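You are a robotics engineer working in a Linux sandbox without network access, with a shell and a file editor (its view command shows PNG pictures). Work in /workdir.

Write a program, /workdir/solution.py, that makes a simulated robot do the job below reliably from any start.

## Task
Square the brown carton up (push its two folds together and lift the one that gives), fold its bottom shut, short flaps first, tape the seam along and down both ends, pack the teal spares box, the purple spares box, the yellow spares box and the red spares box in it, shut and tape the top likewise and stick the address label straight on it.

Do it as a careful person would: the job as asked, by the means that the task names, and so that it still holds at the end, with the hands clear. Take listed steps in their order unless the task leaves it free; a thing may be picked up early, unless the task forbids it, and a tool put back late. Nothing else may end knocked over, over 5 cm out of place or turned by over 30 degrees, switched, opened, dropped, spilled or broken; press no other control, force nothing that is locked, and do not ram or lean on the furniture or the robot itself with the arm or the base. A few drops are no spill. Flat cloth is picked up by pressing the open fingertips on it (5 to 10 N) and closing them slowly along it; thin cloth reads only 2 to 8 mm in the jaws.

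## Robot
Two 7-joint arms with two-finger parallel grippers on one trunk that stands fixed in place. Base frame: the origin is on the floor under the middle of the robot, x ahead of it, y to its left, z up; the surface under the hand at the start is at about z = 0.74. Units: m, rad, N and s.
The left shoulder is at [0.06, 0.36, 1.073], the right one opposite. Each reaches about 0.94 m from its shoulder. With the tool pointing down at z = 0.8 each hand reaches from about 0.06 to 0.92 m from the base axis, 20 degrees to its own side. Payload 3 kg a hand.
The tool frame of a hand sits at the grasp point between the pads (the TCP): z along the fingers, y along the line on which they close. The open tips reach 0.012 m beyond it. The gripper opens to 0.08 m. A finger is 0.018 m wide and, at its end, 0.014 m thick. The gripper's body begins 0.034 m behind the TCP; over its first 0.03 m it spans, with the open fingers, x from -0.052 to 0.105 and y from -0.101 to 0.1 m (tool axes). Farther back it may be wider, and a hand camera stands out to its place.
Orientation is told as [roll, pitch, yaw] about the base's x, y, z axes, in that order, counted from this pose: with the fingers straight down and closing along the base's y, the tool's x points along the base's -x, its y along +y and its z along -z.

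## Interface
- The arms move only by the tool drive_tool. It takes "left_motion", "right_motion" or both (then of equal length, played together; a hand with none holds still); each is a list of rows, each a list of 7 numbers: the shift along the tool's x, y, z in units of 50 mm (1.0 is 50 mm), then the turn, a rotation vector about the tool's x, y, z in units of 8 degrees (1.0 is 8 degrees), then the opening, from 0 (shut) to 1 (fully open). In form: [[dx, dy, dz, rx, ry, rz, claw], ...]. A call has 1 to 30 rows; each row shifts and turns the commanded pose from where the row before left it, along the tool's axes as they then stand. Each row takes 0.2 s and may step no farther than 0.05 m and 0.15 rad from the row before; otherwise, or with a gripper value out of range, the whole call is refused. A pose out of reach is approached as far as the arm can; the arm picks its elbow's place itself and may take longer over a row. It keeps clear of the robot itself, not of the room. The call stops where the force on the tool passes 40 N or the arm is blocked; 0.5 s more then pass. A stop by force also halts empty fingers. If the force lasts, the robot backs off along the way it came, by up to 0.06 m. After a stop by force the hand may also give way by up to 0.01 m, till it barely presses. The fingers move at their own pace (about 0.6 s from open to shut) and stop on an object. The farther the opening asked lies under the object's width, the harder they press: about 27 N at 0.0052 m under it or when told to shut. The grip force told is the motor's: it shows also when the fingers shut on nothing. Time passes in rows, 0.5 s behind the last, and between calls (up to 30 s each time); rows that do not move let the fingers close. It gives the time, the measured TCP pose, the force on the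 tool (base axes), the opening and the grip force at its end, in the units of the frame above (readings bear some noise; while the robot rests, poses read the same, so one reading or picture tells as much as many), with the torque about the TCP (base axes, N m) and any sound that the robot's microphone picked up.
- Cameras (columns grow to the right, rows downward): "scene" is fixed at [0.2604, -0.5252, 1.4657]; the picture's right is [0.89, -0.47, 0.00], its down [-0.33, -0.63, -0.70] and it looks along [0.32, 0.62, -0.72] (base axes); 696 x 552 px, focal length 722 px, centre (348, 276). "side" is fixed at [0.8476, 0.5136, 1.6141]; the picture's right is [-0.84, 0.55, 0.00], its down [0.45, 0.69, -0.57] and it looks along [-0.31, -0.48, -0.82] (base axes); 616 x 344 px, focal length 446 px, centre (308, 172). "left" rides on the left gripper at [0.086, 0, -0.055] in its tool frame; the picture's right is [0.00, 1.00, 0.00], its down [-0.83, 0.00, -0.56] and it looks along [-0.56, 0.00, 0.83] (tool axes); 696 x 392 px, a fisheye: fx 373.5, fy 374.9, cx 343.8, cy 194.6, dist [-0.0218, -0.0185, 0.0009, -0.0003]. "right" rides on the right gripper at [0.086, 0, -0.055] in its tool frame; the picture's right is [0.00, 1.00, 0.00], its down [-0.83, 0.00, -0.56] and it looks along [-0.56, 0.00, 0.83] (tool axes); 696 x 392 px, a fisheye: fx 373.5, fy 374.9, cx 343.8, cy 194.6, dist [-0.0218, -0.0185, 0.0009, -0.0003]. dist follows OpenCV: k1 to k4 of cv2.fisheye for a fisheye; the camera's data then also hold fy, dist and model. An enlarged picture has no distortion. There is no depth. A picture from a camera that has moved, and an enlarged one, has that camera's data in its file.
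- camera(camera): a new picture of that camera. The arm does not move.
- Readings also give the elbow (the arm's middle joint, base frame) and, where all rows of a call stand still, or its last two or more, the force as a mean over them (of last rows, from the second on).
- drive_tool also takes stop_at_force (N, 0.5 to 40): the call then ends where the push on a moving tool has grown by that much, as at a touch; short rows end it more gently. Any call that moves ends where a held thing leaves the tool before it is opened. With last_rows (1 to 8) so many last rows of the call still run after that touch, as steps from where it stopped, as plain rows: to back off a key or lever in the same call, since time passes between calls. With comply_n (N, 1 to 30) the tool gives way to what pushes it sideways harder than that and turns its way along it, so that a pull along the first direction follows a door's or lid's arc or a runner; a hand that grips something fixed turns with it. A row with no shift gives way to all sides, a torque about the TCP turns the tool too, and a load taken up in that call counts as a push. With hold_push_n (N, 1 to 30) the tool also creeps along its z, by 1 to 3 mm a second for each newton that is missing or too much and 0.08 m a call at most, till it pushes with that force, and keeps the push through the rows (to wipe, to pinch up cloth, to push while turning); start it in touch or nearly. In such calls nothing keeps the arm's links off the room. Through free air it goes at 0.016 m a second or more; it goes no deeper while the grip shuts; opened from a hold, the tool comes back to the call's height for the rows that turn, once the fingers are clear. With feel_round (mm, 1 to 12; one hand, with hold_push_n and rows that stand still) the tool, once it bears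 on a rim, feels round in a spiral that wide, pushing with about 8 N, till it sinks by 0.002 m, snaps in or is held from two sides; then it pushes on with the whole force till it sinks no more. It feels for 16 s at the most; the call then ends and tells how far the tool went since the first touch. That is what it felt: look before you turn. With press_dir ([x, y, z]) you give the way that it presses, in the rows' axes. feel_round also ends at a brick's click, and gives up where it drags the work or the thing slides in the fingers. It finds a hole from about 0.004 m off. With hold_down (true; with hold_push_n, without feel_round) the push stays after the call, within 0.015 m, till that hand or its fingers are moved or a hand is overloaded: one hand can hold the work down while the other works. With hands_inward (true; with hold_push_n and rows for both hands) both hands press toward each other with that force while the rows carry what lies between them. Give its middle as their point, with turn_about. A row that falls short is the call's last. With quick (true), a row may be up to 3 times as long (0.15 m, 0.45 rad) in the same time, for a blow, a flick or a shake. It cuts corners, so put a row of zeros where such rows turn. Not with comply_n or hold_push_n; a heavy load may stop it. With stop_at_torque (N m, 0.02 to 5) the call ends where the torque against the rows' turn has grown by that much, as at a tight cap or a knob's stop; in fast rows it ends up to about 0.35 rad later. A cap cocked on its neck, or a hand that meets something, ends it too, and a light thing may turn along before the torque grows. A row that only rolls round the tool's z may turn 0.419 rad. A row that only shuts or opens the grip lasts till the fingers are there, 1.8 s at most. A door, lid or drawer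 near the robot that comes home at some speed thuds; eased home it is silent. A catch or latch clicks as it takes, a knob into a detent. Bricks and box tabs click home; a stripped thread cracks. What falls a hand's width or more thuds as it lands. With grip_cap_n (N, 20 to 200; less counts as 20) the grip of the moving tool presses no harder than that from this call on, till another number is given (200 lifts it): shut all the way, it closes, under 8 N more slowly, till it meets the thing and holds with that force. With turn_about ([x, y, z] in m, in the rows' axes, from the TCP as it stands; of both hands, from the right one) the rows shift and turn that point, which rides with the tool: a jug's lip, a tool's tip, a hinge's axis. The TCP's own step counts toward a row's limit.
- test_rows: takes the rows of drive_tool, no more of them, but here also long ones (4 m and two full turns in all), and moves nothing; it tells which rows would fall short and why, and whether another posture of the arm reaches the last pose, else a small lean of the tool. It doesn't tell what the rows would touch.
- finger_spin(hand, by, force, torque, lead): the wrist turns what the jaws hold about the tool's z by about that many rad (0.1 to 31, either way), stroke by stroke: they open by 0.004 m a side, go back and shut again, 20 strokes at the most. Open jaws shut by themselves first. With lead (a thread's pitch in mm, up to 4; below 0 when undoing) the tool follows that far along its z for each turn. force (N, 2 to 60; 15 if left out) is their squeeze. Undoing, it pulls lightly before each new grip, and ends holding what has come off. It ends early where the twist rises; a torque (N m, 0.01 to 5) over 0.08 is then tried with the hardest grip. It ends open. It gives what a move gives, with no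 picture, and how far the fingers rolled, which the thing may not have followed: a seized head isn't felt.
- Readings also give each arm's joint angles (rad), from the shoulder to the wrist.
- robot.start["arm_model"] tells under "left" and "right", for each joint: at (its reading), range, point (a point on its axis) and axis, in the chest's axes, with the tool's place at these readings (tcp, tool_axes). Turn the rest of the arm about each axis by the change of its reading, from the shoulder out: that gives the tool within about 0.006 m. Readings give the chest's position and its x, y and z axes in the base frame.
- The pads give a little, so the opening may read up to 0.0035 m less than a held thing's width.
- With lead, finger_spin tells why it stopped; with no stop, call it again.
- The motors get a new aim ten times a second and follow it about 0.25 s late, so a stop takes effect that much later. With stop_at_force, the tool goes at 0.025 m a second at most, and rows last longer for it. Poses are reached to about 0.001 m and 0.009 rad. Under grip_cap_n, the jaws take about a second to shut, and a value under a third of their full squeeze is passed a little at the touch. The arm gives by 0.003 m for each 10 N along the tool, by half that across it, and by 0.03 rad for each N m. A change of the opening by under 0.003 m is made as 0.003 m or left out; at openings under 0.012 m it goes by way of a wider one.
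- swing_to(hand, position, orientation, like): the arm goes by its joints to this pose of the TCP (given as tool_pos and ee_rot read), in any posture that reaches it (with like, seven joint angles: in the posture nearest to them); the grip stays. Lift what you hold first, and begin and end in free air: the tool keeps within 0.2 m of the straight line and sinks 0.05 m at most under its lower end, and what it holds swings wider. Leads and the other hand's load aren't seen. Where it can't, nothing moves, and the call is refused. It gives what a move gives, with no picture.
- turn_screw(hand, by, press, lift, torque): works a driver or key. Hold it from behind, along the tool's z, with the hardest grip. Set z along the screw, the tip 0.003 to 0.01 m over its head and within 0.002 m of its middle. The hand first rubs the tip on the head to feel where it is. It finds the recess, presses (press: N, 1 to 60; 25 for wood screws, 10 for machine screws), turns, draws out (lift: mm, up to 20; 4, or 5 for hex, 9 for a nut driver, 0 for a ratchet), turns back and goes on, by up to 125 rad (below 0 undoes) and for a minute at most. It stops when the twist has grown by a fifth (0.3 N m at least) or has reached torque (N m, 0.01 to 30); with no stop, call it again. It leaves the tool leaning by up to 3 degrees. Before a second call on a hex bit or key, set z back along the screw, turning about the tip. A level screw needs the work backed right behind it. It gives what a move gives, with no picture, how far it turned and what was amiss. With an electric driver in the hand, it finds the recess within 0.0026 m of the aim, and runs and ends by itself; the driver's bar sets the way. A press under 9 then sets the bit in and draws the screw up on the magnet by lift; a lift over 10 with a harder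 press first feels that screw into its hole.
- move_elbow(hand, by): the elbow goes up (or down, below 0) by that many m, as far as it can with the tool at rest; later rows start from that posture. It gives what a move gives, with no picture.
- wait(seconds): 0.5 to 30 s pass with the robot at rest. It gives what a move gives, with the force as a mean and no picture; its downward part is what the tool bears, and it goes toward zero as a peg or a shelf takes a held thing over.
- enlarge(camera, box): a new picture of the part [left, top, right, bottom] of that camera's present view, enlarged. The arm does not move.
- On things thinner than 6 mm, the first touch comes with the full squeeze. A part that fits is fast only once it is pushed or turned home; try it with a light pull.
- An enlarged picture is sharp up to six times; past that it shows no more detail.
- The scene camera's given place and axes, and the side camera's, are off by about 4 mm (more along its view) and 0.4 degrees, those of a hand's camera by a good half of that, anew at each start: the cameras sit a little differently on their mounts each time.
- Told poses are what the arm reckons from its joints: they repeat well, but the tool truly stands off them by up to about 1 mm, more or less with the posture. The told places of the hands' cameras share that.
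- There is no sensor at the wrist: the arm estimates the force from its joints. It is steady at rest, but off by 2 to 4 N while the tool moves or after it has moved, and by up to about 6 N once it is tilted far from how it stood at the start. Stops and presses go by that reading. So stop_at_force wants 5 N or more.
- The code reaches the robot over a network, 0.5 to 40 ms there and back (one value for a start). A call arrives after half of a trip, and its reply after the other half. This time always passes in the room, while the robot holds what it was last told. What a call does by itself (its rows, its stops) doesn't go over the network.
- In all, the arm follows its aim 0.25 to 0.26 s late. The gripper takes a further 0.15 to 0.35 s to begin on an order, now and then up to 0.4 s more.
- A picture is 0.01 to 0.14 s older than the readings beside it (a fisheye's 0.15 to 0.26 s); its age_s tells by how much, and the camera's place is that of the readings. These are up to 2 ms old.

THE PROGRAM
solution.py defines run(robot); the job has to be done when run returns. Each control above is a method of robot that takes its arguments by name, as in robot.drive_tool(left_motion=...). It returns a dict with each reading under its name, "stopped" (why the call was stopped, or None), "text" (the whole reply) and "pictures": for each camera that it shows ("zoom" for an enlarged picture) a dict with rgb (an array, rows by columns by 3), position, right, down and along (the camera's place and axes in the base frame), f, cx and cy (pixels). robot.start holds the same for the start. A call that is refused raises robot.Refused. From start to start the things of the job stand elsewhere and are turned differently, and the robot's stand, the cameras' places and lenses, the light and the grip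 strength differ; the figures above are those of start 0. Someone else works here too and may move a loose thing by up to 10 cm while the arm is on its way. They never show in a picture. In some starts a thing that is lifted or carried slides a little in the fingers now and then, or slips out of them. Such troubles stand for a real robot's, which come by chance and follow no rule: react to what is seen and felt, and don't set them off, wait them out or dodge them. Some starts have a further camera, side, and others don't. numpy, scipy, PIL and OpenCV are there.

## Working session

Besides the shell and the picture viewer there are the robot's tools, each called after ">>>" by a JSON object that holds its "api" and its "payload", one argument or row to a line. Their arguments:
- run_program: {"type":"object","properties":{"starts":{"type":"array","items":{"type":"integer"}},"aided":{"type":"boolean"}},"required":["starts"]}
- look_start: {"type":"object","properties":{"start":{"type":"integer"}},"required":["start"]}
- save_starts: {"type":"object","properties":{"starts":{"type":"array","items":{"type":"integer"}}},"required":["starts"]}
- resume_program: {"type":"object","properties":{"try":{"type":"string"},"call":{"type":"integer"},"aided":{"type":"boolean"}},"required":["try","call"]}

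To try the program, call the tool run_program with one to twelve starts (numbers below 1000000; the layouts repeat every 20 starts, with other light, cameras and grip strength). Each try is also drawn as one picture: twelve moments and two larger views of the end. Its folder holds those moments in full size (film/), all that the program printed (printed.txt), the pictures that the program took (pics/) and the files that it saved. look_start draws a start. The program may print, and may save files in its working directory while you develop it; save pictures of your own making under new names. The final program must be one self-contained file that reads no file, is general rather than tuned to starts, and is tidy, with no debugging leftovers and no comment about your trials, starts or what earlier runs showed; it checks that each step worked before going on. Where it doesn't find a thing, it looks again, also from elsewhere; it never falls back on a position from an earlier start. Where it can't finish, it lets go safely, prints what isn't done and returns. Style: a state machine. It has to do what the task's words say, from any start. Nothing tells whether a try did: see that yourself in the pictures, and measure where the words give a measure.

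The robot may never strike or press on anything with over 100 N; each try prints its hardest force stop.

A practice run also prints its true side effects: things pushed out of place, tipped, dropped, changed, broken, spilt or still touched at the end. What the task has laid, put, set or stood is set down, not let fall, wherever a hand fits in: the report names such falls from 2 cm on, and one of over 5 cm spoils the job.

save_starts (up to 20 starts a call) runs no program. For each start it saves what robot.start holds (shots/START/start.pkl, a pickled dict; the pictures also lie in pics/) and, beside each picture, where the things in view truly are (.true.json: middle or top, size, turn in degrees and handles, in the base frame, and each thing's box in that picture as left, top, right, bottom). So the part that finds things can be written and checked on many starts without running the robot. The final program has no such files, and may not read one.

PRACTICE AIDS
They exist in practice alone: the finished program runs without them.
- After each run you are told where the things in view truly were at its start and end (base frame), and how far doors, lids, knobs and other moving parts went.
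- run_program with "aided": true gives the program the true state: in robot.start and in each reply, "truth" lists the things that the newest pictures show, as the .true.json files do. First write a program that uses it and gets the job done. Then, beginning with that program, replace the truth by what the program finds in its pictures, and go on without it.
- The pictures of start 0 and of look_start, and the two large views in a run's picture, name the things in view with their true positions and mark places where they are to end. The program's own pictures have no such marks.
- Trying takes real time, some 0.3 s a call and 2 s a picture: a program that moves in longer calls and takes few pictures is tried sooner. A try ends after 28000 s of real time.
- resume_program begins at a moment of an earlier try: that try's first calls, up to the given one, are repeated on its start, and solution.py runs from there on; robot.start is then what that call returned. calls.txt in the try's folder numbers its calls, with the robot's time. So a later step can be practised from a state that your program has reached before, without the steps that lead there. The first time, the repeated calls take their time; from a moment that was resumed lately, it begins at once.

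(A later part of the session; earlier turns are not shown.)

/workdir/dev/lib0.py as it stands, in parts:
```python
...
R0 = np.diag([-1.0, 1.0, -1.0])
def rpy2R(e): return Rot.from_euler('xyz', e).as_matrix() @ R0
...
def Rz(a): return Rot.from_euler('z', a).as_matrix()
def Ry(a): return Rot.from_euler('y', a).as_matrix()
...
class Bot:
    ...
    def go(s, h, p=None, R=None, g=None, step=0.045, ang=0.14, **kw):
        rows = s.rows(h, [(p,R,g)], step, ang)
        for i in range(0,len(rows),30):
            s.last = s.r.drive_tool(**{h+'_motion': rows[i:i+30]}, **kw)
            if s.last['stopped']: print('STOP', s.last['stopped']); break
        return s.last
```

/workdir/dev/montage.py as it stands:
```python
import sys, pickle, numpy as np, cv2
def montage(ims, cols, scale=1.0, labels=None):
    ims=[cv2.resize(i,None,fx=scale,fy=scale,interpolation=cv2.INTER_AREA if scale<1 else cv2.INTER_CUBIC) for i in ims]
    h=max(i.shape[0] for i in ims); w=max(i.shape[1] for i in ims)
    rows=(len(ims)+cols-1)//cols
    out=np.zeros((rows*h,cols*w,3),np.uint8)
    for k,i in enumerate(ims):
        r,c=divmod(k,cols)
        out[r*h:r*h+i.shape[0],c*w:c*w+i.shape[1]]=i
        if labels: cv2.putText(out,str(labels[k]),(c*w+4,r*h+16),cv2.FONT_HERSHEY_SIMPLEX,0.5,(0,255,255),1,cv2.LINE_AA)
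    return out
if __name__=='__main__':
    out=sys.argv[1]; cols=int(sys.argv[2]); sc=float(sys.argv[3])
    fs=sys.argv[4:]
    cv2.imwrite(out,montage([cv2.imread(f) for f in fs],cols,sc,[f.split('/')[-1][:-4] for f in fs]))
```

>>> {"api": "run_program", "payload": {
  "starts": [0],
  "aided": true
}}

```text
start 0: the program ran to its end; ended at 7 s after 8 calls; force stops 0; side effects: none; picture: runs/002_start0/film.png
truly, at the start (base frame, m): brown carton middle [0.511, 0.056, 0.742], turned -79.0 degrees; teal spares box middle [0.474, 0.426, 0.76], turned 50.0 degrees; brown carton inside top [0.467, 0.048, 0.823], turned -79.0 degrees; purple spares box middle [0.495, 0.276, 0.761], turned -171.0 degrees; yellow spares box middle [0.4, 0.311, 0.756], turned 1.0 degrees; red spares box middle [0.685, 0.182, 0.752], turned 68.0 degrees; address label middle [0.673, 0.317, 0.815], turned -72.0 degrees; brown carton back wall middle [0.541, -0.101, 0.751], turned to 178.0 degrees (shut 90.0, open 0.0); brown carton back top flap middle [0.631, -0.084, 0.751], turned to 0.0 degrees (shut 90.0, open 0.0); brown carton left wall middle [0.506, 0.085, 0.748], turned to 2.0 degrees (shut 90.0, open 0.0); brown carton front top flap middle [0.601, 0.073, 0.742], turned to 0.0 degrees (shut 90.0, open 0.0); brown carton left top flap middle [0.591, 0.102, 0.748], turned to 0.0 degrees (shut 90.0, open 0.0); brown carton right wall middle [0.546, -0.131, 0.745], turned to 2.0 degrees (shut 90.0, open 0.0); brown carton right top flap middle [0.632, -0.115, 0.745], turned to -0.0 degrees (shut 90.0, open 0.0); brown carton back bottom flap middle [0.451, -0.118, 0.751], turned to 0.0 degrees (shut 90.0, open 0.0); brown carton front bottom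 flap middle [0.421, 0.039, 0.742], turned to 0.0 degrees (shut 90.0, open 0.0)
truly, at the end (base frame, m): brown carton middle [0.511, 0.056, 0.742], turned -79.0 degrees; teal spares box middle [0.474, 0.426, 0.76], turned 50.0 degrees; brown carton inside top [0.467, 0.048, 0.823], turned -79.0 degrees; purple spares box middle [0.495, 0.276, 0.761], turned -171.0 degrees; yellow spares box middle [0.4, 0.311, 0.756], turned 1.0 degrees; red spares box middle [0.685, 0.182, 0.752], turned 68.0 degrees; address label middle [0.673, 0.317, 0.815], turned -72.0 degrees; label feeder middle [0.698, 0.325, 0.777], turned -72.0 degrees; brown carton back top flap middle [0.631, -0.084, 0.751], turned to 0.0 degrees (shut 90.0, open 0.0); brown carton right top flap middle [0.632, -0.115, 0.745], turned to -0.0 degrees (shut 90.0, open 0.0); brown carton back wall middle [0.541, -0.101, 0.751], turned to 178.0 degrees (shut 90.0, open 0.0); brown carton left top flap middle [0.591, 0.102, 0.748], turned to 0.0 degrees (shut 90.0, open 0.0); brown carton right wall middle [0.546, -0.131, 0.745], turned to 2.0 degrees (shut 90.0, open 0.0); brown carton front top flap middle [0.601, 0.073, 0.742], turned to 0.0 degrees (shut 90.0, open 0.0); brown carton back bottom flap middle [0.451, -0.118, 0.751], turned to 0.0 degrees (shut 90.0, open 0.0); brown carton right bottom flap middle [0.46, -0.147, 0.745], turned to -0.0 degrees (shut 90.0, open 0.0)
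truly, parts that move: brown carton back wall turns from 90 (shut) to 0 (open) degrees: 178 at the start, 178 to 178 on the way, 178 at the end; brown carton back top flap turns from 90 (shut) to 0 (open) degrees: 0 at the start, 0 to 0 on the way, 0 at the end; brown carton left wall turns from 90 (shut) to 0 (open) degrees: 2 at the start, 2 to 2 on the way, 2 at the end; brown carton front top flap turns from 90 (shut) to 0 (open) degrees: 0 at the start, 0 to 0 on the way, 0 at the end; brown carton left top flap turns from 90 (shut) to 0 (open) degrees: 0 at the start, 0 to 0 on the way, 0 at the end; brown carton right wall turns from 90 (shut) to 0 (open) degrees: 2 at the start, 2 to 2 on the way, 2 at the end; brown carton right top flap turns from 90 (shut) to 0 (open) degrees: -0 at the start, -0 to -0 on the way, -0 at the end; brown carton back bottom flap turns from 90 (shut) to 0 (open) degrees: 0 at the start, 0 to 0 on the way, 0 at the end
0.0, "tilt": 0, "foot_top_z": [0.74, 0.78]}, {"name": "brown carton inside", "top": [0.467, 0.048, 0.823], "size": [0.208, 0.148], "yaw": -79.0}, {"name": "purple spares box", "centre": [0.495, 0.276, 0.761], "size": [0.046, 0.07, 0.042], "yaw": -171.0, "tilt": 0, "foot_top_z": [0.74, 0.782]}, {"name": "yellow spares box", "centre": [0.4, 0.311, 0.756], "size": [0.048, 0.048, 0.032], "yaw": 1.0, "tilt": 0, "foot_top_z": [0.74, 0.772]}, {"name": "red spares box", "centre": [0.685, 0.182, 0.752], "size": [0.04, 0.065, 0.025], "yaw": 68.0, "tilt": 0, "foot_top_z": [0.74, 0.765]}, {"name": "address label", "centre": [0.673, 0.317, 0.815], "size": [0.076, 0.114, 0.0], "yaw": -72.0, "tilt": 0, "foot_top_z": [0.814, 0.816]}, {"name": "red tape gun", "centre": [0.543, -0.322, 0.769], "size": [0.307, 0.125, 0.058], "yaw": 22.0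, "tilt": 0, "foot_top_z": [0.74, 0.798], "handles": [[0.463, -0.373, 0.769]]}, {"name": "brown carton right wall", "centre": [0.546, -0.131, 0.745], "moves": "turns", "axis": [-0.98, -0.19, 0.0], "pivot": [0.532, -0.052, 0.743], "now": 2.0, "shut_open": [90.0, 0.0]}, {"name": "brown carton right top flap", "centre": [0.632, -0.115, 0.745], "handles": [[0.664, -0.109, 0.745]], "moves": "turns", "axis": [0.19, -0.98, 0.03], "pivot": [0.592, -0.122, 0.745], "now": -0.0, "shut_open": [90.0, 0.0]}, {"name": "brown carton right bottom flap", "centre": [0.46, -0.147, 0.745], "handles": [[0.424, -0.128, 0.744]], "moves": "turns", "axis": [-0.19, 0.98, -0.03], "pivot": [0.5, -0.14, 0.745], "now": -0.0, "shut_open": [90.0, 0.0]}, {"name": "brown carton back wall", "centre": [0.541, -0.101, 0.751], "moves": "turns", "axis": [-0.98, -0.19, 0.0], "pivot": [0.561, -0.209, 0.749], "now": 178.0, "shut_open": [90.0, 0.0]}, {"name": "brown carton back top flap", "centre": [0.631, -0.084, 0.751], "handles": [[0.662, -0.078, 0.751]], "moves": "turns", "axis": [-0.19, 0.98, 0.0], "pivot": [0.591, -0.092, 0.751], "now": 0.0, "shut_open": [90.0, 0.0]}, {"name": "brown carton back bottom flap", "centre": [0.451, -0.118, 0.751], "handles": [[0.426, -0.159, 0.751]], "moves": "turns", "axis": [0.19, -0.98, 0.0], "pivot": [0.491, -0.111, 0.751], "now": 0.0, "shut_open": [90.0, 0.0]}, {"name": "label feeder", "centre": [0.698, 0.325, 0.777], "size": [0.12, 0.118, 0.075], "yaw": -72.0, "tilt": 0, "foot_top_z": [0.74, 0.815]}, {"name": "red plug", "centre": [0.634, -0.768, 0.757], "size": [0.013, 0.013, 0.044], "yaw": 45.0, "tilt": 90, "foot_top_z": [0.751, 0.764]}]
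taken
```

```bash
cd /workdir && ls -R runs | head -60; cat runs/002_start0/calls.txt; cut -c1-300 runs/002_start0/printed.txt
```

```text
runs:
002_start0

runs/002_start0:
calls.txt
film
film.png
pics
printed.txt
solution.py

runs/002_start0/film:
00_0s.png
01_0s.png
02_0s.png
03_5s.png
04_5s.png
05_5s.png
06_5s.png
07_5s.png
08_5s.png
09_7s.png
10_7s.png
11_7s.png

runs/002_start0/pics:
000_left.json
000_left.png
000_right.json
000_right.png
000_scene.json
000_scene.png
000_side.json
000_side.png
002_right.json
002_right.png
003_zoom.json
003_zoom.png
004_side.json
004_side.png
007_right.json
007_right.png
009_left.json
009_left.png
1 2.4 s drive_tool
2 2.4 s camera
3 2.4 s enlarge
4 2.4 s camera
5 5.2 s drive_tool
6 5.2 s camera
7 7.1 s drive_tool
8 7.2 s camera
/workdir/runs/002_start0 ['.link', 'solution.py', 'printed.txt', 'pics'] True
['Refused', 'start']
time: 2.4
left_tool_pos: [0.4148, 0.3738, 1.0771]
left_ee_rot: [0.0, 0.0, -0.002]
left_force: [1.0, 0.3, -0.7]
left_wrist_torque: [-0.01, 0.3, 0.06]
left_grip_width: 0.08
left_gripper_force: 0.0
left_joint angles: [0.005, -0.613, -0.04, 2.639, -0.026, 1.115, -0.017]
left_elbow: [-0.0539, 0.3639, 1.3789]
right_tool_pos: [0.6195, -0.4008, 0.9797]
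right_ee_rot: [0.004, 0.001, 0.0]
right_force: [-0.1, 0.2, -1.4]
right_wrist_torque: [-0.16, 0.18, -0.13]
right_grip_width: 0.08
right_gripper_force: 0.0
right_joint angles: [0.11, 0.15, -0.188, 2.131, 0.04, 0.866, -0.103]
right_elbow: [0.1879, -0.361, 1.373]
right joints allow a turn about the tool's z of: [2.094, -3.491]
chest position: [-0.0001, 0.0003, 1.0731]
chest axes: [[1.0, -0.0001, 0.0], [0.0001, 1.0, -0.0002], [0.0, 0.0002, 1.0]]
dict_keys(['stopped', 'text', 'time', 'left_tool_pos', 'left_ee_rot', 'left_force', 'left_wrist_torque', 'left_grip_width', 'left_gripper_force', 'left_joint angles', 'left_elbow', 'right_tool_pos', 'right_ee_rot', 'right_force', 'right_wrist_torque', 'right_grip_width', 'right_gripper_force', 'righ
[{"name": "brown carton", "centre": [0.511, 0.056, 0.742], "size": [0.22, 0.101, 0.004], "yaw": -79.0, "tilt": 0, "foot_top_z": [0.74, 0.743]}, {"name": "teal spares box", "centre": [0.474, 0.426, 0.76], "size": [0.05, 0.075, 0.04], "yaw": 50.0, "tilt": 0, "foot_top_z": [0.74, 0.78]}, {"name": "brow
taken
```

View /workdir/runs/002_start0/pics/003_zoom.png

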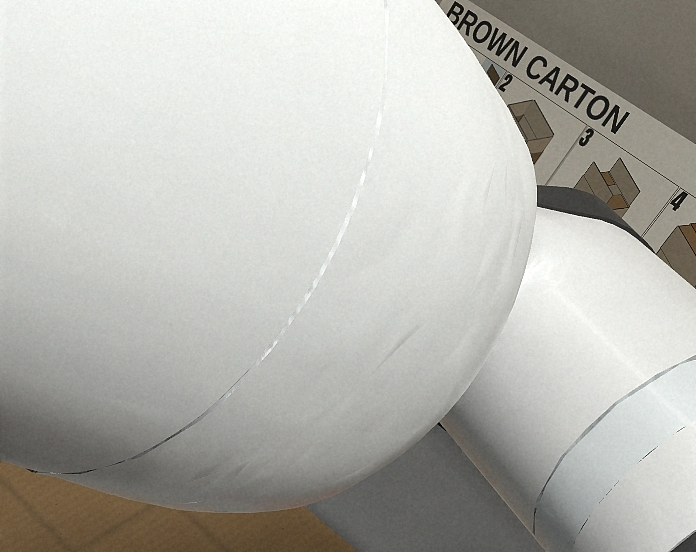

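View /workdir/runs/002_start0/pics/002_right.png

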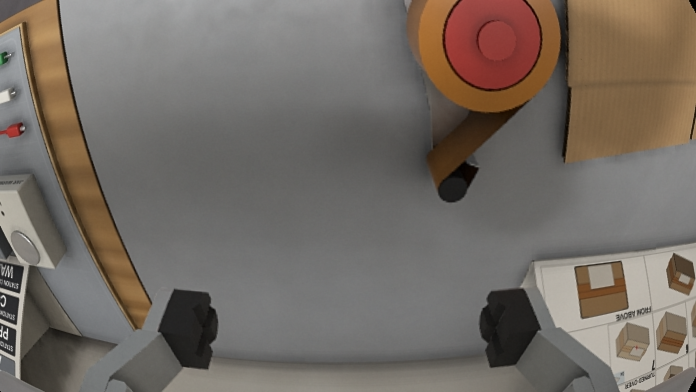

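View /workdir/runs/002_start0/pics/009_left.png

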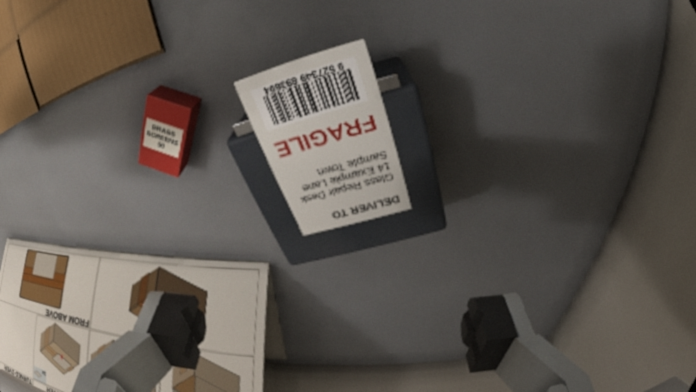

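View /workdir/runs/002_start0/film.png

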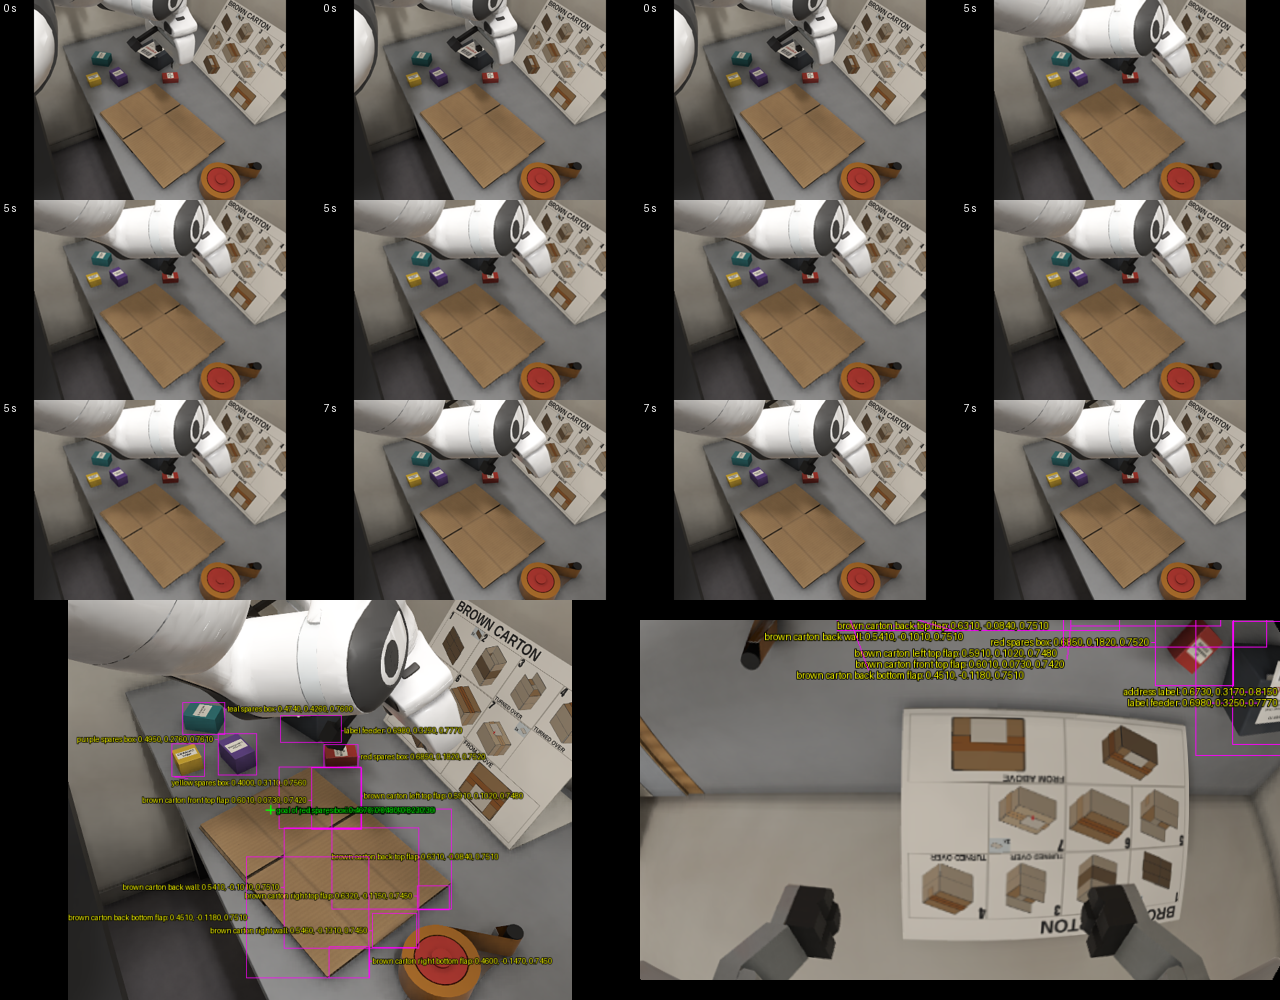

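```bash
cd /workdir && cat >> dev/lib0.py <<'EOF'
CAM_T = np.array([0.086,0,-0.055])
def cam_pose(target, dist, yaw, pitch, off=-12*D):
    """tool pose so that the camera looks at target (off: target this far above picture centre)"""
    R = Rz(yaw)@Ry(pitch)@R0
    a = 34.3*D+off
    d = R@np.array([-np.sin(a),0,np.cos(a)])
    return np.array(target)-dist*d-R@CAM_T, R
def proj(pic, P):
    P=np.asarray(P,float); q=P-np.array(pic['position'])
    x,y,z=q@np.array(pic['right']),q@np.array(pic['down']),q@np.array(pic['along'])
    if pic.get('model')=='fisheye':
        r=np.hypot(x,y); th=np.arctan2(r,z); k=pic['dist']
        td=th*(1+k[0]*th**2+k[1]*th**4+k[2]*th**6+k[3]*th**8); s=td/np.maximum(r,1e-9)
        return np.stack([pic['f']*x*s+pic['cx'],pic['fy']*y*s+pic['cy']],-1)
    return np.stack([pic['f']*x/z+pic['cx'],pic.get('fy',pic['f'])*y/z+pic['cy']],-1)
def ray(pic, uv):
    uv=np.asarray(uv,float); x=(uv[...,0]-pic['cx'])/pic['f']; y=(uv[...,1]-pic['cy'])/pic.get('fy',pic['f'])
    if pic.get('model')=='fisheye':
        td=np.hypot(x,y); th=td.copy(); k=pic['dist']
        for _ in range(8): th=td/(1+k[0]*th**2+k[1]*th**4+k[2]*th**6+k[3]*th**8)
        s=np.sin(th)/np.maximum(td,1e-9); x,y,z=x*s,y*s,np.cos(th)
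    else: z=np.ones_like(x)
    d=x[...,None]*np.array(pic['right'])+y[...,None]*np.array(pic['down'])+z[...,None]*np.array(pic['along'])
    return d/np.linalg.norm(d,axis=-1,keepdims=True)
def onplane(pic, uv, z):
    d=ray(pic,uv); p=np.array(pic['position']); return p+d*((z-p[2])/d[...,2])[...,None]
def loadpic(f):
    p=json.load(open(f[:-4]+'.json')); p['rgb']=cv2.imread(f)[...,::-1].copy(); return p
def zoom(robot, h, P, w):
    pic=robot.camera(camera=h)['pictures'][h]
    u,v=proj(pic,P); H,W=pic['rgb'].shape[:2]; hh=w*H/W
    l=np.clip(u-w/2,0,W-w); t=np.clip(v-hh/2,0,H-hh)
    return robot.enlarge(camera=h, box=[int(l),int(t),int(l+w),int(t+hh)])
EOF
cat > solution.py <<'EOF'
import sys; sys.path.insert(0,'/workdir/dev')
from lib0 import *
def run(robot):
    b = Bot(robot)
    p,R = cam_pose([0.88,-0.06,0.90],0.42,0,-35*D); print(p)
    b.go('right', p, R)
    r=robot.camera(camera='right')
    robot.enlarge(camera='right', box=[170,0,530,150])
    robot.enlarge(camera='right', box=[170,110,530,290])
    G=[0.543,-0.322,0.769]
    p,R = cam_pose(G,0.36,20*D,20*D); print(p)
    b.go('right', p, R); robot.camera(camera='right')
    p,R = cam_pose(G,0.33,100*D,-30*D); print(p)
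    b.go('right', p+[0,0,0.15], R); b.go('right', p, R); robot.camera(camera='right')
    robot.enlarge(camera='right', box=[150,0,550,230])
    b.go('right', p+[0,0,0.15], R)
    p,R = cam_pose(G,0.33,-80*D,-20*D); print(p)
    b.go('right', [0.5,-0.3,1.05], rpy2R([0,0,0]))
    b.go('right', p, R); robot.camera(camera='right')
    p,R = cam_pose([0.673,0.317,0.81],0.28,-50*D,-40*D); print(p)
    b.go('left', p, R); robot.camera(camera='left')
EOF
```

```text
(no output)
```

>>> {"api": "run_program", "payload": {
  "starts": [0]
}}

```text
start 0: the program ran to its end; ended at 17 s after 16 calls; force stops 0; side effects: none; picture: runs/003_start0/film.png
truly, at the start (base frame, m): brown carton middle [0.511, 0.056, 0.742], turned -79.0 degrees; teal spares box middle [0.474, 0.426, 0.76], turned 50.0 degrees; brown carton inside top [0.467, 0.048, 0.823], turned -79.0 degrees; purple spares box middle [0.495, 0.276, 0.761], turned -171.0 degrees; yellow spares box middle [0.4, 0.311, 0.756], turned 1.0 degrees; red spares box middle [0.685, 0.182, 0.752], turned 68.0 degrees; address label middle [0.673, 0.317, 0.815], turned -72.0 degrees; brown carton back wall middle [0.541, -0.101, 0.751], turned to 178.0 degrees (shut 90.0, open 0.0); brown carton back top flap middle [0.631, -0.084, 0.751], turned to 0.0 degrees (shut 90.0, open 0.0); brown carton left wall middle [0.506, 0.085, 0.748], turned to 2.0 degrees (shut 90.0, open 0.0); brown carton front top flap middle [0.601, 0.073, 0.742], turned to 0.0 degrees (shut 90.0, open 0.0); brown carton left top flap middle [0.591, 0.102, 0.748], turned to 0.0 degrees (shut 90.0, open 0.0); brown carton right wall middle [0.546, -0.131, 0.745], turned to 2.0 degrees (shut 90.0, open 0.0); brown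 carton right top flap middle [0.632, -0.115, 0.745], turned to -0.0 degrees (shut 90.0, open 0.0); brown carton back bottom flap middle [0.451, -0.118, 0.751], turned to 0.0 degrees (shut 90.0, open 0.0); brown carton front bottom flap middle [0.421, 0.039, 0.742], turned to 0.0 degrees (shut 90.0, open 0.0)
truly, at the end (base frame, m): brown carton middle [0.511, 0.056, 0.742], turned -79.0 degrees; teal spares box middle [0.474, 0.426, 0.76], turned 50.0 degrees; brown carton inside top [0.467, 0.048, 0.823], turned -79.0 degrees; purple spares box middle [0.495, 0.276, 0.761], turned -171.0 degrees; yellow spares box middle [0.4, 0.311, 0.756], turned 1.0 degrees; red spares box middle [0.685, 0.182, 0.752], turned 68.0 degrees; address label middle [0.673, 0.317, 0.815], turned -72.0 degrees; label feeder middle [0.698, 0.325, 0.777], turned -72.0 degrees; red tape gun middle [0.543, -0.322, 0.769], turned 22.0 degrees; brown carton right wall middle [0.546, -0.131, 0.745], turned to 2.0 degrees (shut 90.0, open 0.0); brown carton right bottom flap middle [0.46, -0.147, 0.745], turned to -0.0 degrees (shut 90.0, open 0.0); brown carton back wall middle [0.541, -0.101, 0.751], turned to 178.0 degrees (shut 90.0, open 0.0); brown carton back bottom flap middle [0.451, -0.118, 0.751], turned to 0.0 degrees (shut 90.0, open 0.0); brown carton right top flap middle [0.632, -0.115, 0.745], turned to -0.0 degrees (shut 90.0, open 0.0); brown carton back top flap middle [0.631, -0.084, 0.751], turned to 0.0 degrees (shut 90.0, open 0.0); brown carton front bottom flap middle [0.421, 0.039, 0.742], turned to 0.0 degrees (shut 90.0, open 0.0)
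truly, parts that move: brown carton back wall turns from 90 (shut) to 0 (open) degrees: 178 at the start, 178 to 178 on the way, 178 at the end; brown carton back top flap turns from 90 (shut) to 0 (open) degrees: 0 at the start, 0 to 0 on the way, 0 at the end; brown carton left wall turns from 90 (shut) to 0 (open) degrees: 2 at the start, 2 to 2 on the way, 2 at the end; brown carton front top flap turns from 90 (shut) to 0 (open) degrees: 0 at the start, 0 to 0 on the way, 0 at the end; brown carton left top flap turns from 90 (shut) to 0 (open) degrees: 0 at the start, 0 to 0 on the way, 0 at the end; brown carton right wall turns from 90 (shut) to 0 (open) degrees: 2 at the start, 2 to 2 on the way, 2 at the end; brown carton right top flap turns from 90 (shut) to 0 (open) degrees: -0 at the start, -0 to -0 on the way, -0 at the end; brown carton back bottom flap turns from 90 (shut) to 0 (open) degrees: 0 at the start, 0 to 0 on the way, 0 at the end
[ 0.62855925 -0.06        1.13117515]
[ 0.58768709 -0.30573523  1.04761316]
[ 0.57063187 -0.47870811  0.96617253]
[ 0.5217334  -0.20139113  0.9908089 ]
[0.57871779 0.42936116 0.95330306]
```

```bash
cd /workdir && ls runs/003_start0/pics/*.png; python3 - <<'EOF'
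import cv2,glob
import sys; sys.path.insert(0,'dev')
from montage import *
fs=sorted(glob.glob('runs/003_start0/pics/*.png'))[4:]
ims=[cv2.imread(f) for f in fs]
ims=[i[::-1,::-1].copy() for i in ims]
cv2.imwrite('v/m.png',montage(ims,2,1.0,[f[-12:] for f in fs]))
EOF
```

```text
runs/003_start0/pics/000_left.png
runs/003_start0/pics/000_right.png
runs/003_start0/pics/000_scene.png
runs/003_start0/pics/000_side.png
runs/003_start0/pics/002_right.png
runs/003_start0/pics/003_zoom.png
runs/003_start0/pics/004_zoom.png
runs/003_start0/pics/006_right.png
runs/003_start0/pics/010_right.png
runs/003_start0/pics/011_zoom.png
runs/003_start0/pics/016_right.png
runs/003_start0/pics/018_left.png
```

View /workdir/v/m.png

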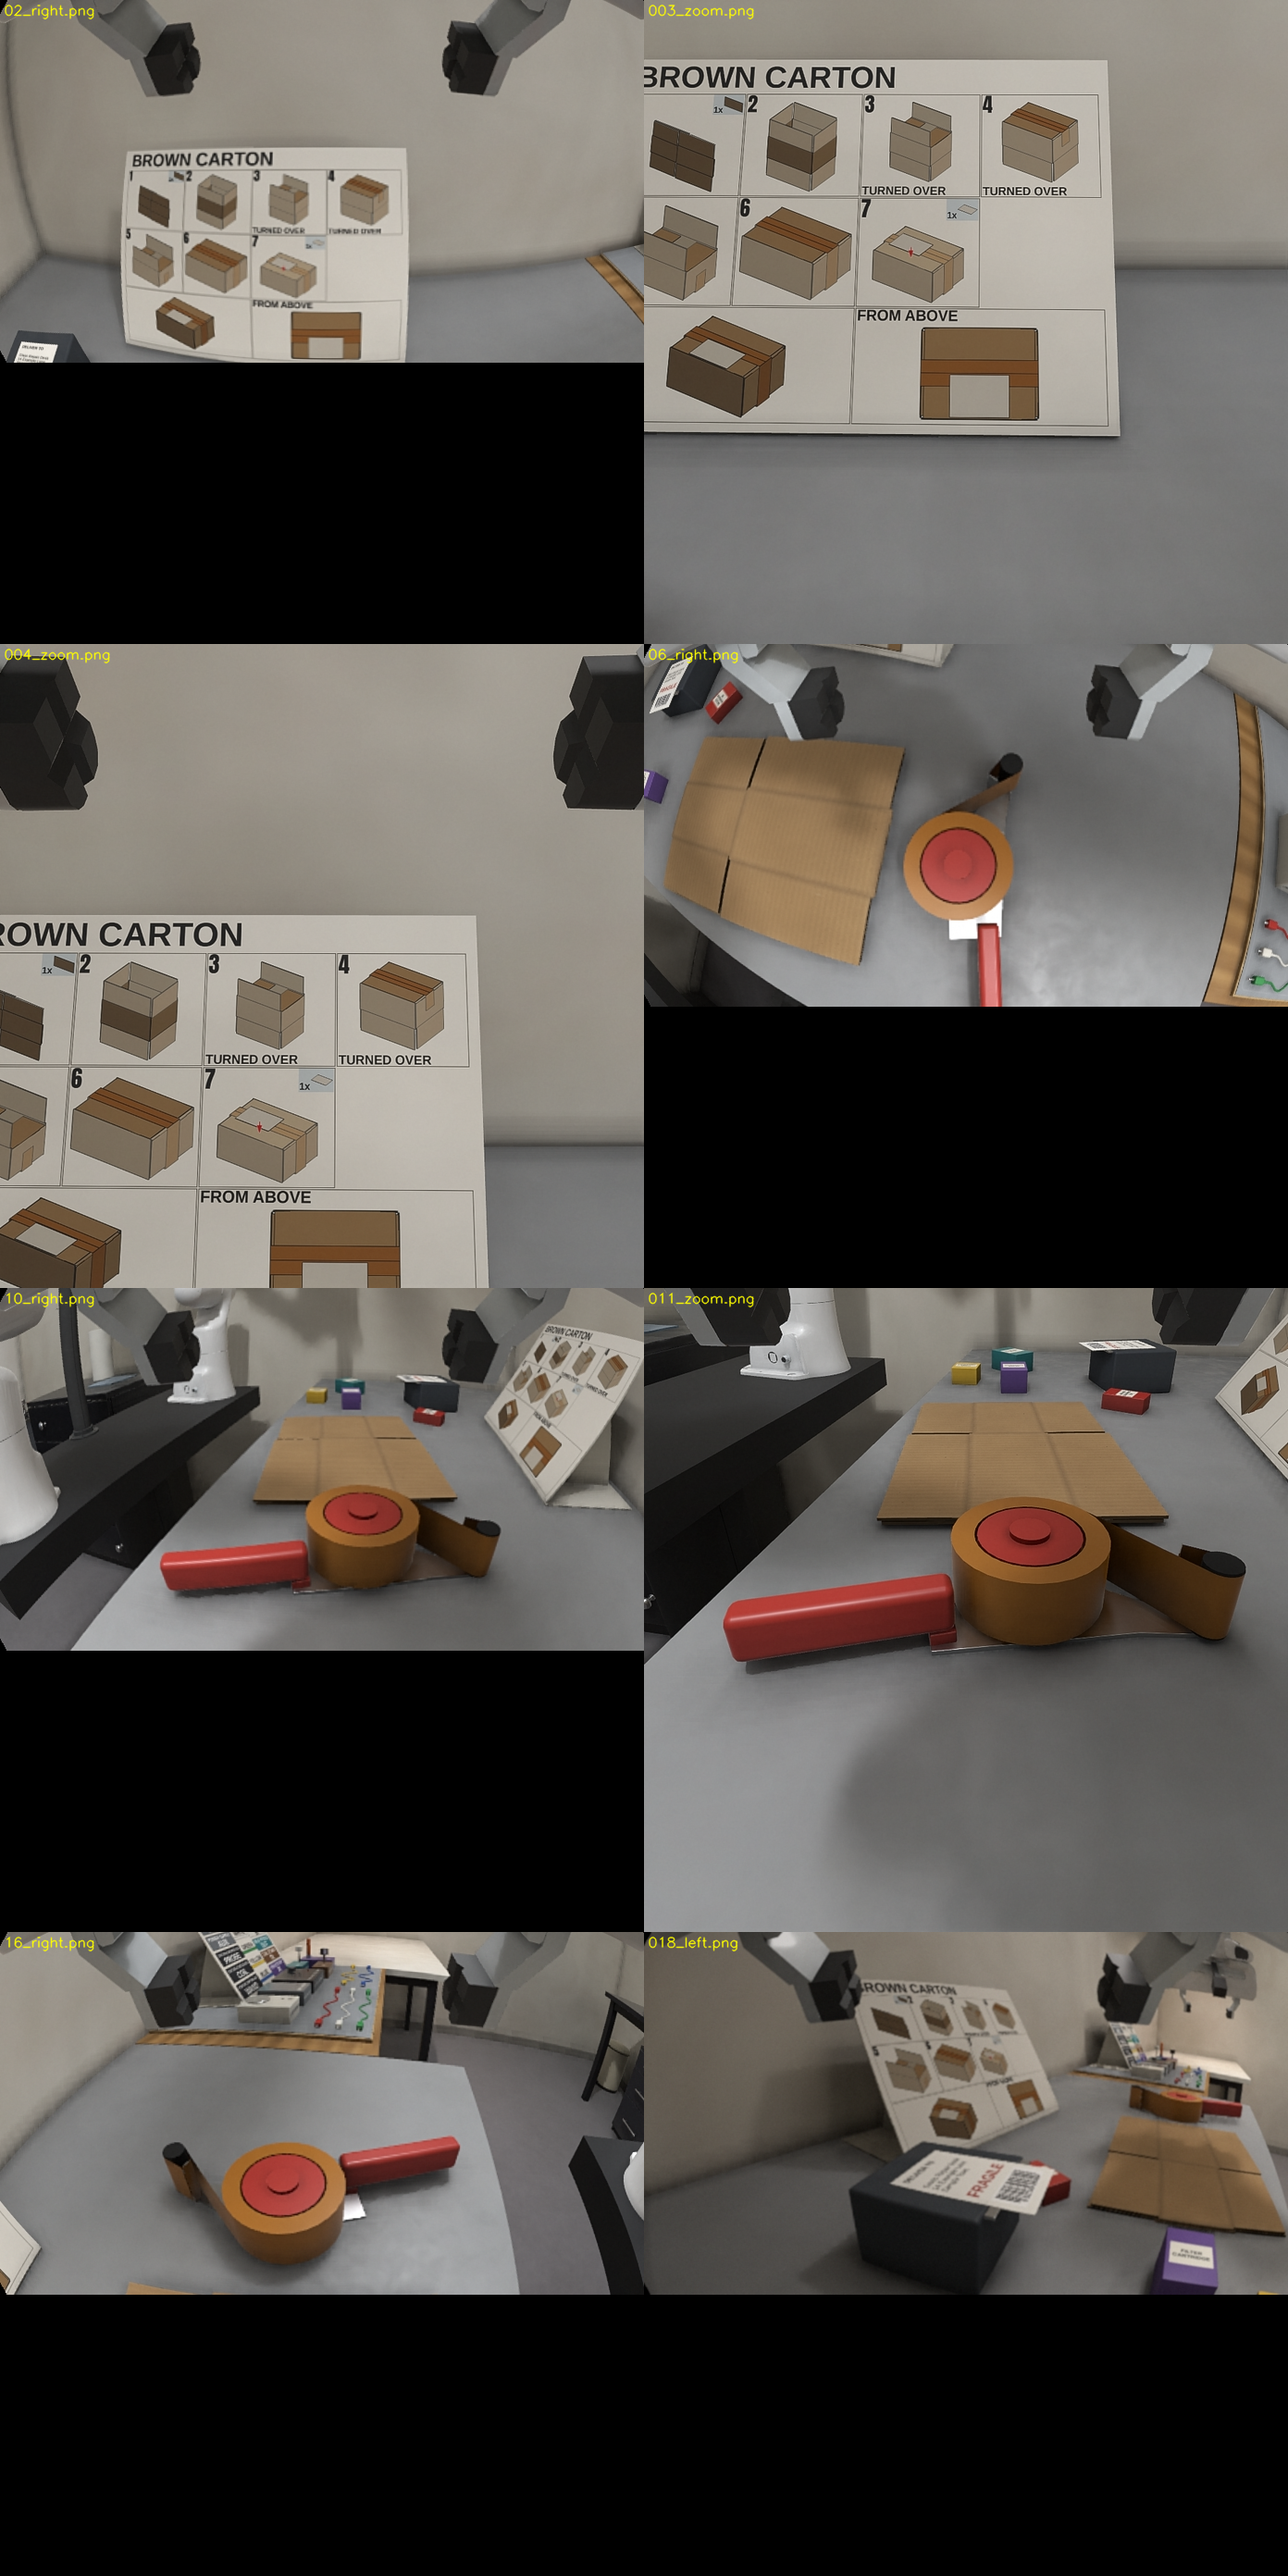

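```bash
cd /workdir && cat > solution.py <<'EOF'
import sys; sys.path.insert(0,'/workdir/dev')
from lib0 import *
import time
def run(robot):
    b = Bot(robot)
    t0=time.time()
    G=np.array([0.543,-0.322,0.769]); a=22*D
    N=G+0.125*np.array([np.cos(a),np.sin(a),0])+0.02*np.array([np.sin(a),-np.cos(a),0])
    p,R = cam_pose(N,0.25,22*D,22*D); print(p)
    b.go('right', p, R); zoom(robot,'right',N,200)
    p,R = cam_pose(G,0.38,22*D,22*D); print(p)
    b.go('right', p, R); zoom(robot,'right',G,340)
    p,R = cam_pose(N,0.27,-68*D,-25*D); print(p)
    b.go('right', p+[0,0,0.08], R); b.go('right', p, R); zoom(robot,'right',N,180)
    p,R = cam_pose(N,0.27,-130*D,-15*D); print(p)
    b.go('right', p, R); zoom(robot,'right',N,180)
    # look at the left hand
    b.go('right', [0.5,-0.3,1.05], rpy2R([0,0,0]))
    b.go('left', [0.5,0.25,1.0], rpy2R([0,0,0]))
    H=np.array([0.47,0.25,1.06])
    p,R = cam_pose(H,0.5,90*D,-68*D); print(p)
    b.go('right', p, R); zoom(robot,'right',H,220)
    b.go('left', [0.5,0.25,1.0], rpy2R([0,0,90*D])); zoom(robot,'right',[0.5,0.25,1.06],220)
    print(b.last['text'], time.time()-t0)
EOF
```

```text
(no output)
```

>>> {"api": "run_program", "payload": {
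  "starts": [0]
}}

```text
start 0: the program ran to its end; ended at 23 s after 21 calls; force stops 0; side effects: none; picture: runs/004_start0/film.png
truly, at the start (base frame, m): brown carton middle [0.511, 0.056, 0.742], turned -79.0 degrees; teal spares box middle [0.474, 0.426, 0.76], turned 50.0 degrees; brown carton inside top [0.467, 0.048, 0.823], turned -79.0 degrees; purple spares box middle [0.495, 0.276, 0.761], turned -171.0 degrees; yellow spares box middle [0.4, 0.311, 0.756], turned 1.0 degrees; red spares box middle [0.685, 0.182, 0.752], turned 68.0 degrees; address label middle [0.673, 0.317, 0.815], turned -72.0 degrees; brown carton back wall middle [0.541, -0.101, 0.751], turned to 178.0 degrees (shut 90.0, open 0.0); brown carton back top flap middle [0.631, -0.084, 0.751], turned to 0.0 degrees (shut 90.0, open 0.0); brown carton left wall middle [0.506, 0.085, 0.748], turned to 2.0 degrees (shut 90.0, open 0.0); brown carton front top flap middle [0.601, 0.073, 0.742], turned to 0.0 degrees (shut 90.0, open 0.0); brown carton left top flap middle [0.591, 0.102, 0.748], turned to 0.0 degrees (shut 90.0, open 0.0); brown carton right wall middle [0.546, -0.131, 0.745], turned to 2.0 degrees (shut 90.0, open 0.0); brown carton right top flap middle [0.632, -0.115, 0.745], turned to -0.0 degrees (shut 90.0, open 0.0); brown carton back bottom flap middle [0.451, -0.118, 0.751], turned to 0.0 degrees (shut 90.0, open 0.0); brown carton front bottom flap middle [0.421, 0.039, 0.742], turned to 0.0 degrees (shut 90.0, open 0.0)
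truly, at the end (base frame, m): brown carton middle [0.511, 0.056, 0.742], turned -79.0 degrees; teal spares box middle [0.474, 0.426, 0.76], turned 50.0 degrees; brown carton inside top [0.467, 0.048, 0.823], turned -79.0 degrees; purple spares box middle [0.495, 0.276, 0.761], turned -171.0 degrees; yellow spares box middle [0.4, 0.311, 0.756], turned 1.0 degrees; red spares box middle [0.685, 0.182, 0.752], turned 68.0 degrees; address label middle [0.673, 0.317, 0.815], turned -72.0 degrees; brown carton left wall middle [0.506, 0.085, 0.748], turned to 2.0 degrees (shut 90.0, open 0.0); brown carton left top flap middle [0.591, 0.102, 0.748], turned to 0.0 degrees (shut 90.0, open 0.0); label feeder middle [0.698, 0.325, 0.777], turned -72.0 degrees; brown carton left bottom flap middle [0.42, 0.069, 0.748], turned to 0.0 degrees (shut 90.0, open 0.0); brown carton front top flap middle [0.601, 0.073, 0.742], turned to 0.0 degrees (shut 90.0, open 0.0); brown carton front bottom flap middle [0.421, 0.039, 0.742], turned to 0.0 degrees (shut 90.0, open 0.0); brown carton back bottom flap middle [0.451, -0.118, 0.751], turned to 0.0 degrees (shut 90.0, open 0.0); brown carton right bottom flap middle [0.46, -0.147, 0.745], turned to -0.0 degrees (shut 90.0, open 0.0); brown carton back wall middle [0.541, -0.101, 0.751], turned to 178.0 degrees (shut 90.0, open 0.0)
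truly, parts that move: brown carton back wall turns from 90 (shut) to 0 (open) degrees: 178 at the start, 178 to 178 on the way, 178 at the end; brown carton back top flap turns from 90 (shut) to 0 (open) degrees: 0 at the start, 0 to 0 on the way, 0 at the end; brown carton left wall turns from 90 (shut) to 0 (open) degrees: 2 at the start, 2 to 2 on the way, 2 at the end; brown carton front top flap turns from 90 (shut) to 0 (open) degrees: 0 at the start, 0 to 0 on the way, 0 at the end; brown carton left top flap turns from 90 (shut) to 0 (open) degrees: 0 at the start, 0 to 0 on the way, 0 at the end; brown carton right wall turns from 90 (shut) to 0 (open) degrees: 2 at the start, 2 to 2 on the way, 2 at the end; brown carton right top flap turns from 90 (shut) to 0 (open) degrees: -0 at the start, -0 to -0 on the way, -0 at the end; brown carton back bottom flap turns from 90 (shut) to 0 (open) degrees: 0 at the start, 0 to 0 on the way, 0 at the end
[ 0.72000494 -0.27205606  0.93578529]
[ 0.59598372 -0.30059319  1.06578351]
[ 0.62996319 -0.20355806  0.93860135]
[ 0.70901477 -0.24291976  0.95291036]
[ 0.47       -0.16678187  1.11651647]
time: 23.4
left_tool_pos: [0.4999, 0.2499, 1.0013]
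left_ee_rot: [0.002, -0.004, 1.576]
left_force: [0.2, 2.2, 0.1]
left_wrist_torque: [-0.22, 0.14, 0.07]
left_grip_width: 0.08
left_gripper_force: 0.0
left_joint angles: [-0.035, -0.194, 0.279, 2.475, 0.066, 0.857, 1.772]
left_elbow: [0.0781, 0.3379, 1.3979]
right_tool_pos: [0.4707, -0.1663, 1.1162]
right_ee_rot: [0.007, -1.187, 1.562]
right_force: [1.9, 0.7, -3.2]
right_wrist_torque: [0.16, 0.19, 0.04]
right_grip_width: 0.08
right_gripper_force: 0.0
right_joint angles: [2.34, 0.456, -2.382, 2.51, 1.457, 1.597, -2.199]
right_elbow: [0.041, -0.2591, 1.383]
left joints allow a turn about the tool's z of: [5.585, -0.349]
chest position: [-0.0001, 0.0, 1.0731]
chest axes: [[1.0, 0.0, 0.0], [0.0, 1.0, 0.0001], [0.0, -0.0001, 1.0]] 25.54730749130249
```

```bash
cd /workdir; cat runs/004_start0/printed.txt | tail -30; cat > dev/m.py <<'EOF'
import sys,glob,cv2,argparse
sys.path.insert(0,'/workdir/dev')
from montage import montage
ap=argparse.ArgumentParser(); ap.add_argument('run'); ap.add_argument('pat',nargs='*',default=['*']); ap.add_argument('-c',type=int,default=3); ap.add_argument('-s',type=float,default=0.7); ap.add_argument('-r',action='store_true'); ap.add_argument('-a',type=int,default=0); ap.add_argument('-b',type=int,default=None); ap.add_argument('-d',default='pics'); ap.add_argument('-o',default='m')
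a=ap.parse_args()
d=sorted(glob.glob('/workdir/runs/*'))[-1] if a.run=='L' else glob.glob(f'/workdir/runs/{int(a.run):03d}_*')[0]
fs=sorted(set(f for p in a.pat for f in glob.glob(f'{d}/{a.d}/*{p}*') if f.endswith(('.png','.jpg')) and not f.split('/')[-1].startswith('000_')))[a.a:a.b]
ims=[cv2.imread(f) for f in fs]
if a.r: ims=[i[::-1,::-1].copy() for i in ims]
cv2.imwrite(f'/workdir/v/{a.o}.png',montage(ims,a.c,a.s,[f.split('/')[-1][:-4] for f in fs])); print(d,len(fs))
EOF
python3 dev/m.py L zoom -r -c 3 -s 0.85
```

```text
[ 0.72000494 -0.27205606  0.93578529]
[ 0.59598372 -0.30059319  1.06578351]
[ 0.62996319 -0.20355806  0.93860135]
[ 0.70901477 -0.24291976  0.95291036]
[ 0.47       -0.16678187  1.11651647]
time: 23.4
left_tool_pos: [0.4999, 0.2499, 1.0013]
left_ee_rot: [0.002, -0.004, 1.576]
left_force: [0.2, 2.2, 0.1]
left_wrist_torque: [-0.22, 0.14, 0.07]
left_grip_width: 0.08
left_gripper_force: 0.0
left_joint angles: [-0.035, -0.194, 0.279, 2.475, 0.066, 0.857, 1.772]
left_elbow: [0.0781, 0.3379, 1.3979]
right_tool_pos: [0.4707, -0.1663, 1.1162]
right_ee_rot: [0.007, -1.187, 1.562]
right_force: [1.9, 0.7, -3.2]
right_wrist_torque: [0.16, 0.19, 0.04]
right_grip_width: 0.08
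right_gripper_force: 0.0
right_joint angles: [2.34, 0.456, -2.382, 2.51, 1.457, 1.597, -2.199]
right_elbow: [0.041, -0.2591, 1.383]
left joints allow a turn about the tool's z of: [5.585, -0.349]
chest position: [-0.0001, 0.0, 1.0731]
chest axes: [[1.0, 0.0, 0.0], [0.0, 1.0, 0.0001], [0.0, -0.0001, 1.0]] 25.54730749130249
/workdir/runs/004_start0 6
```

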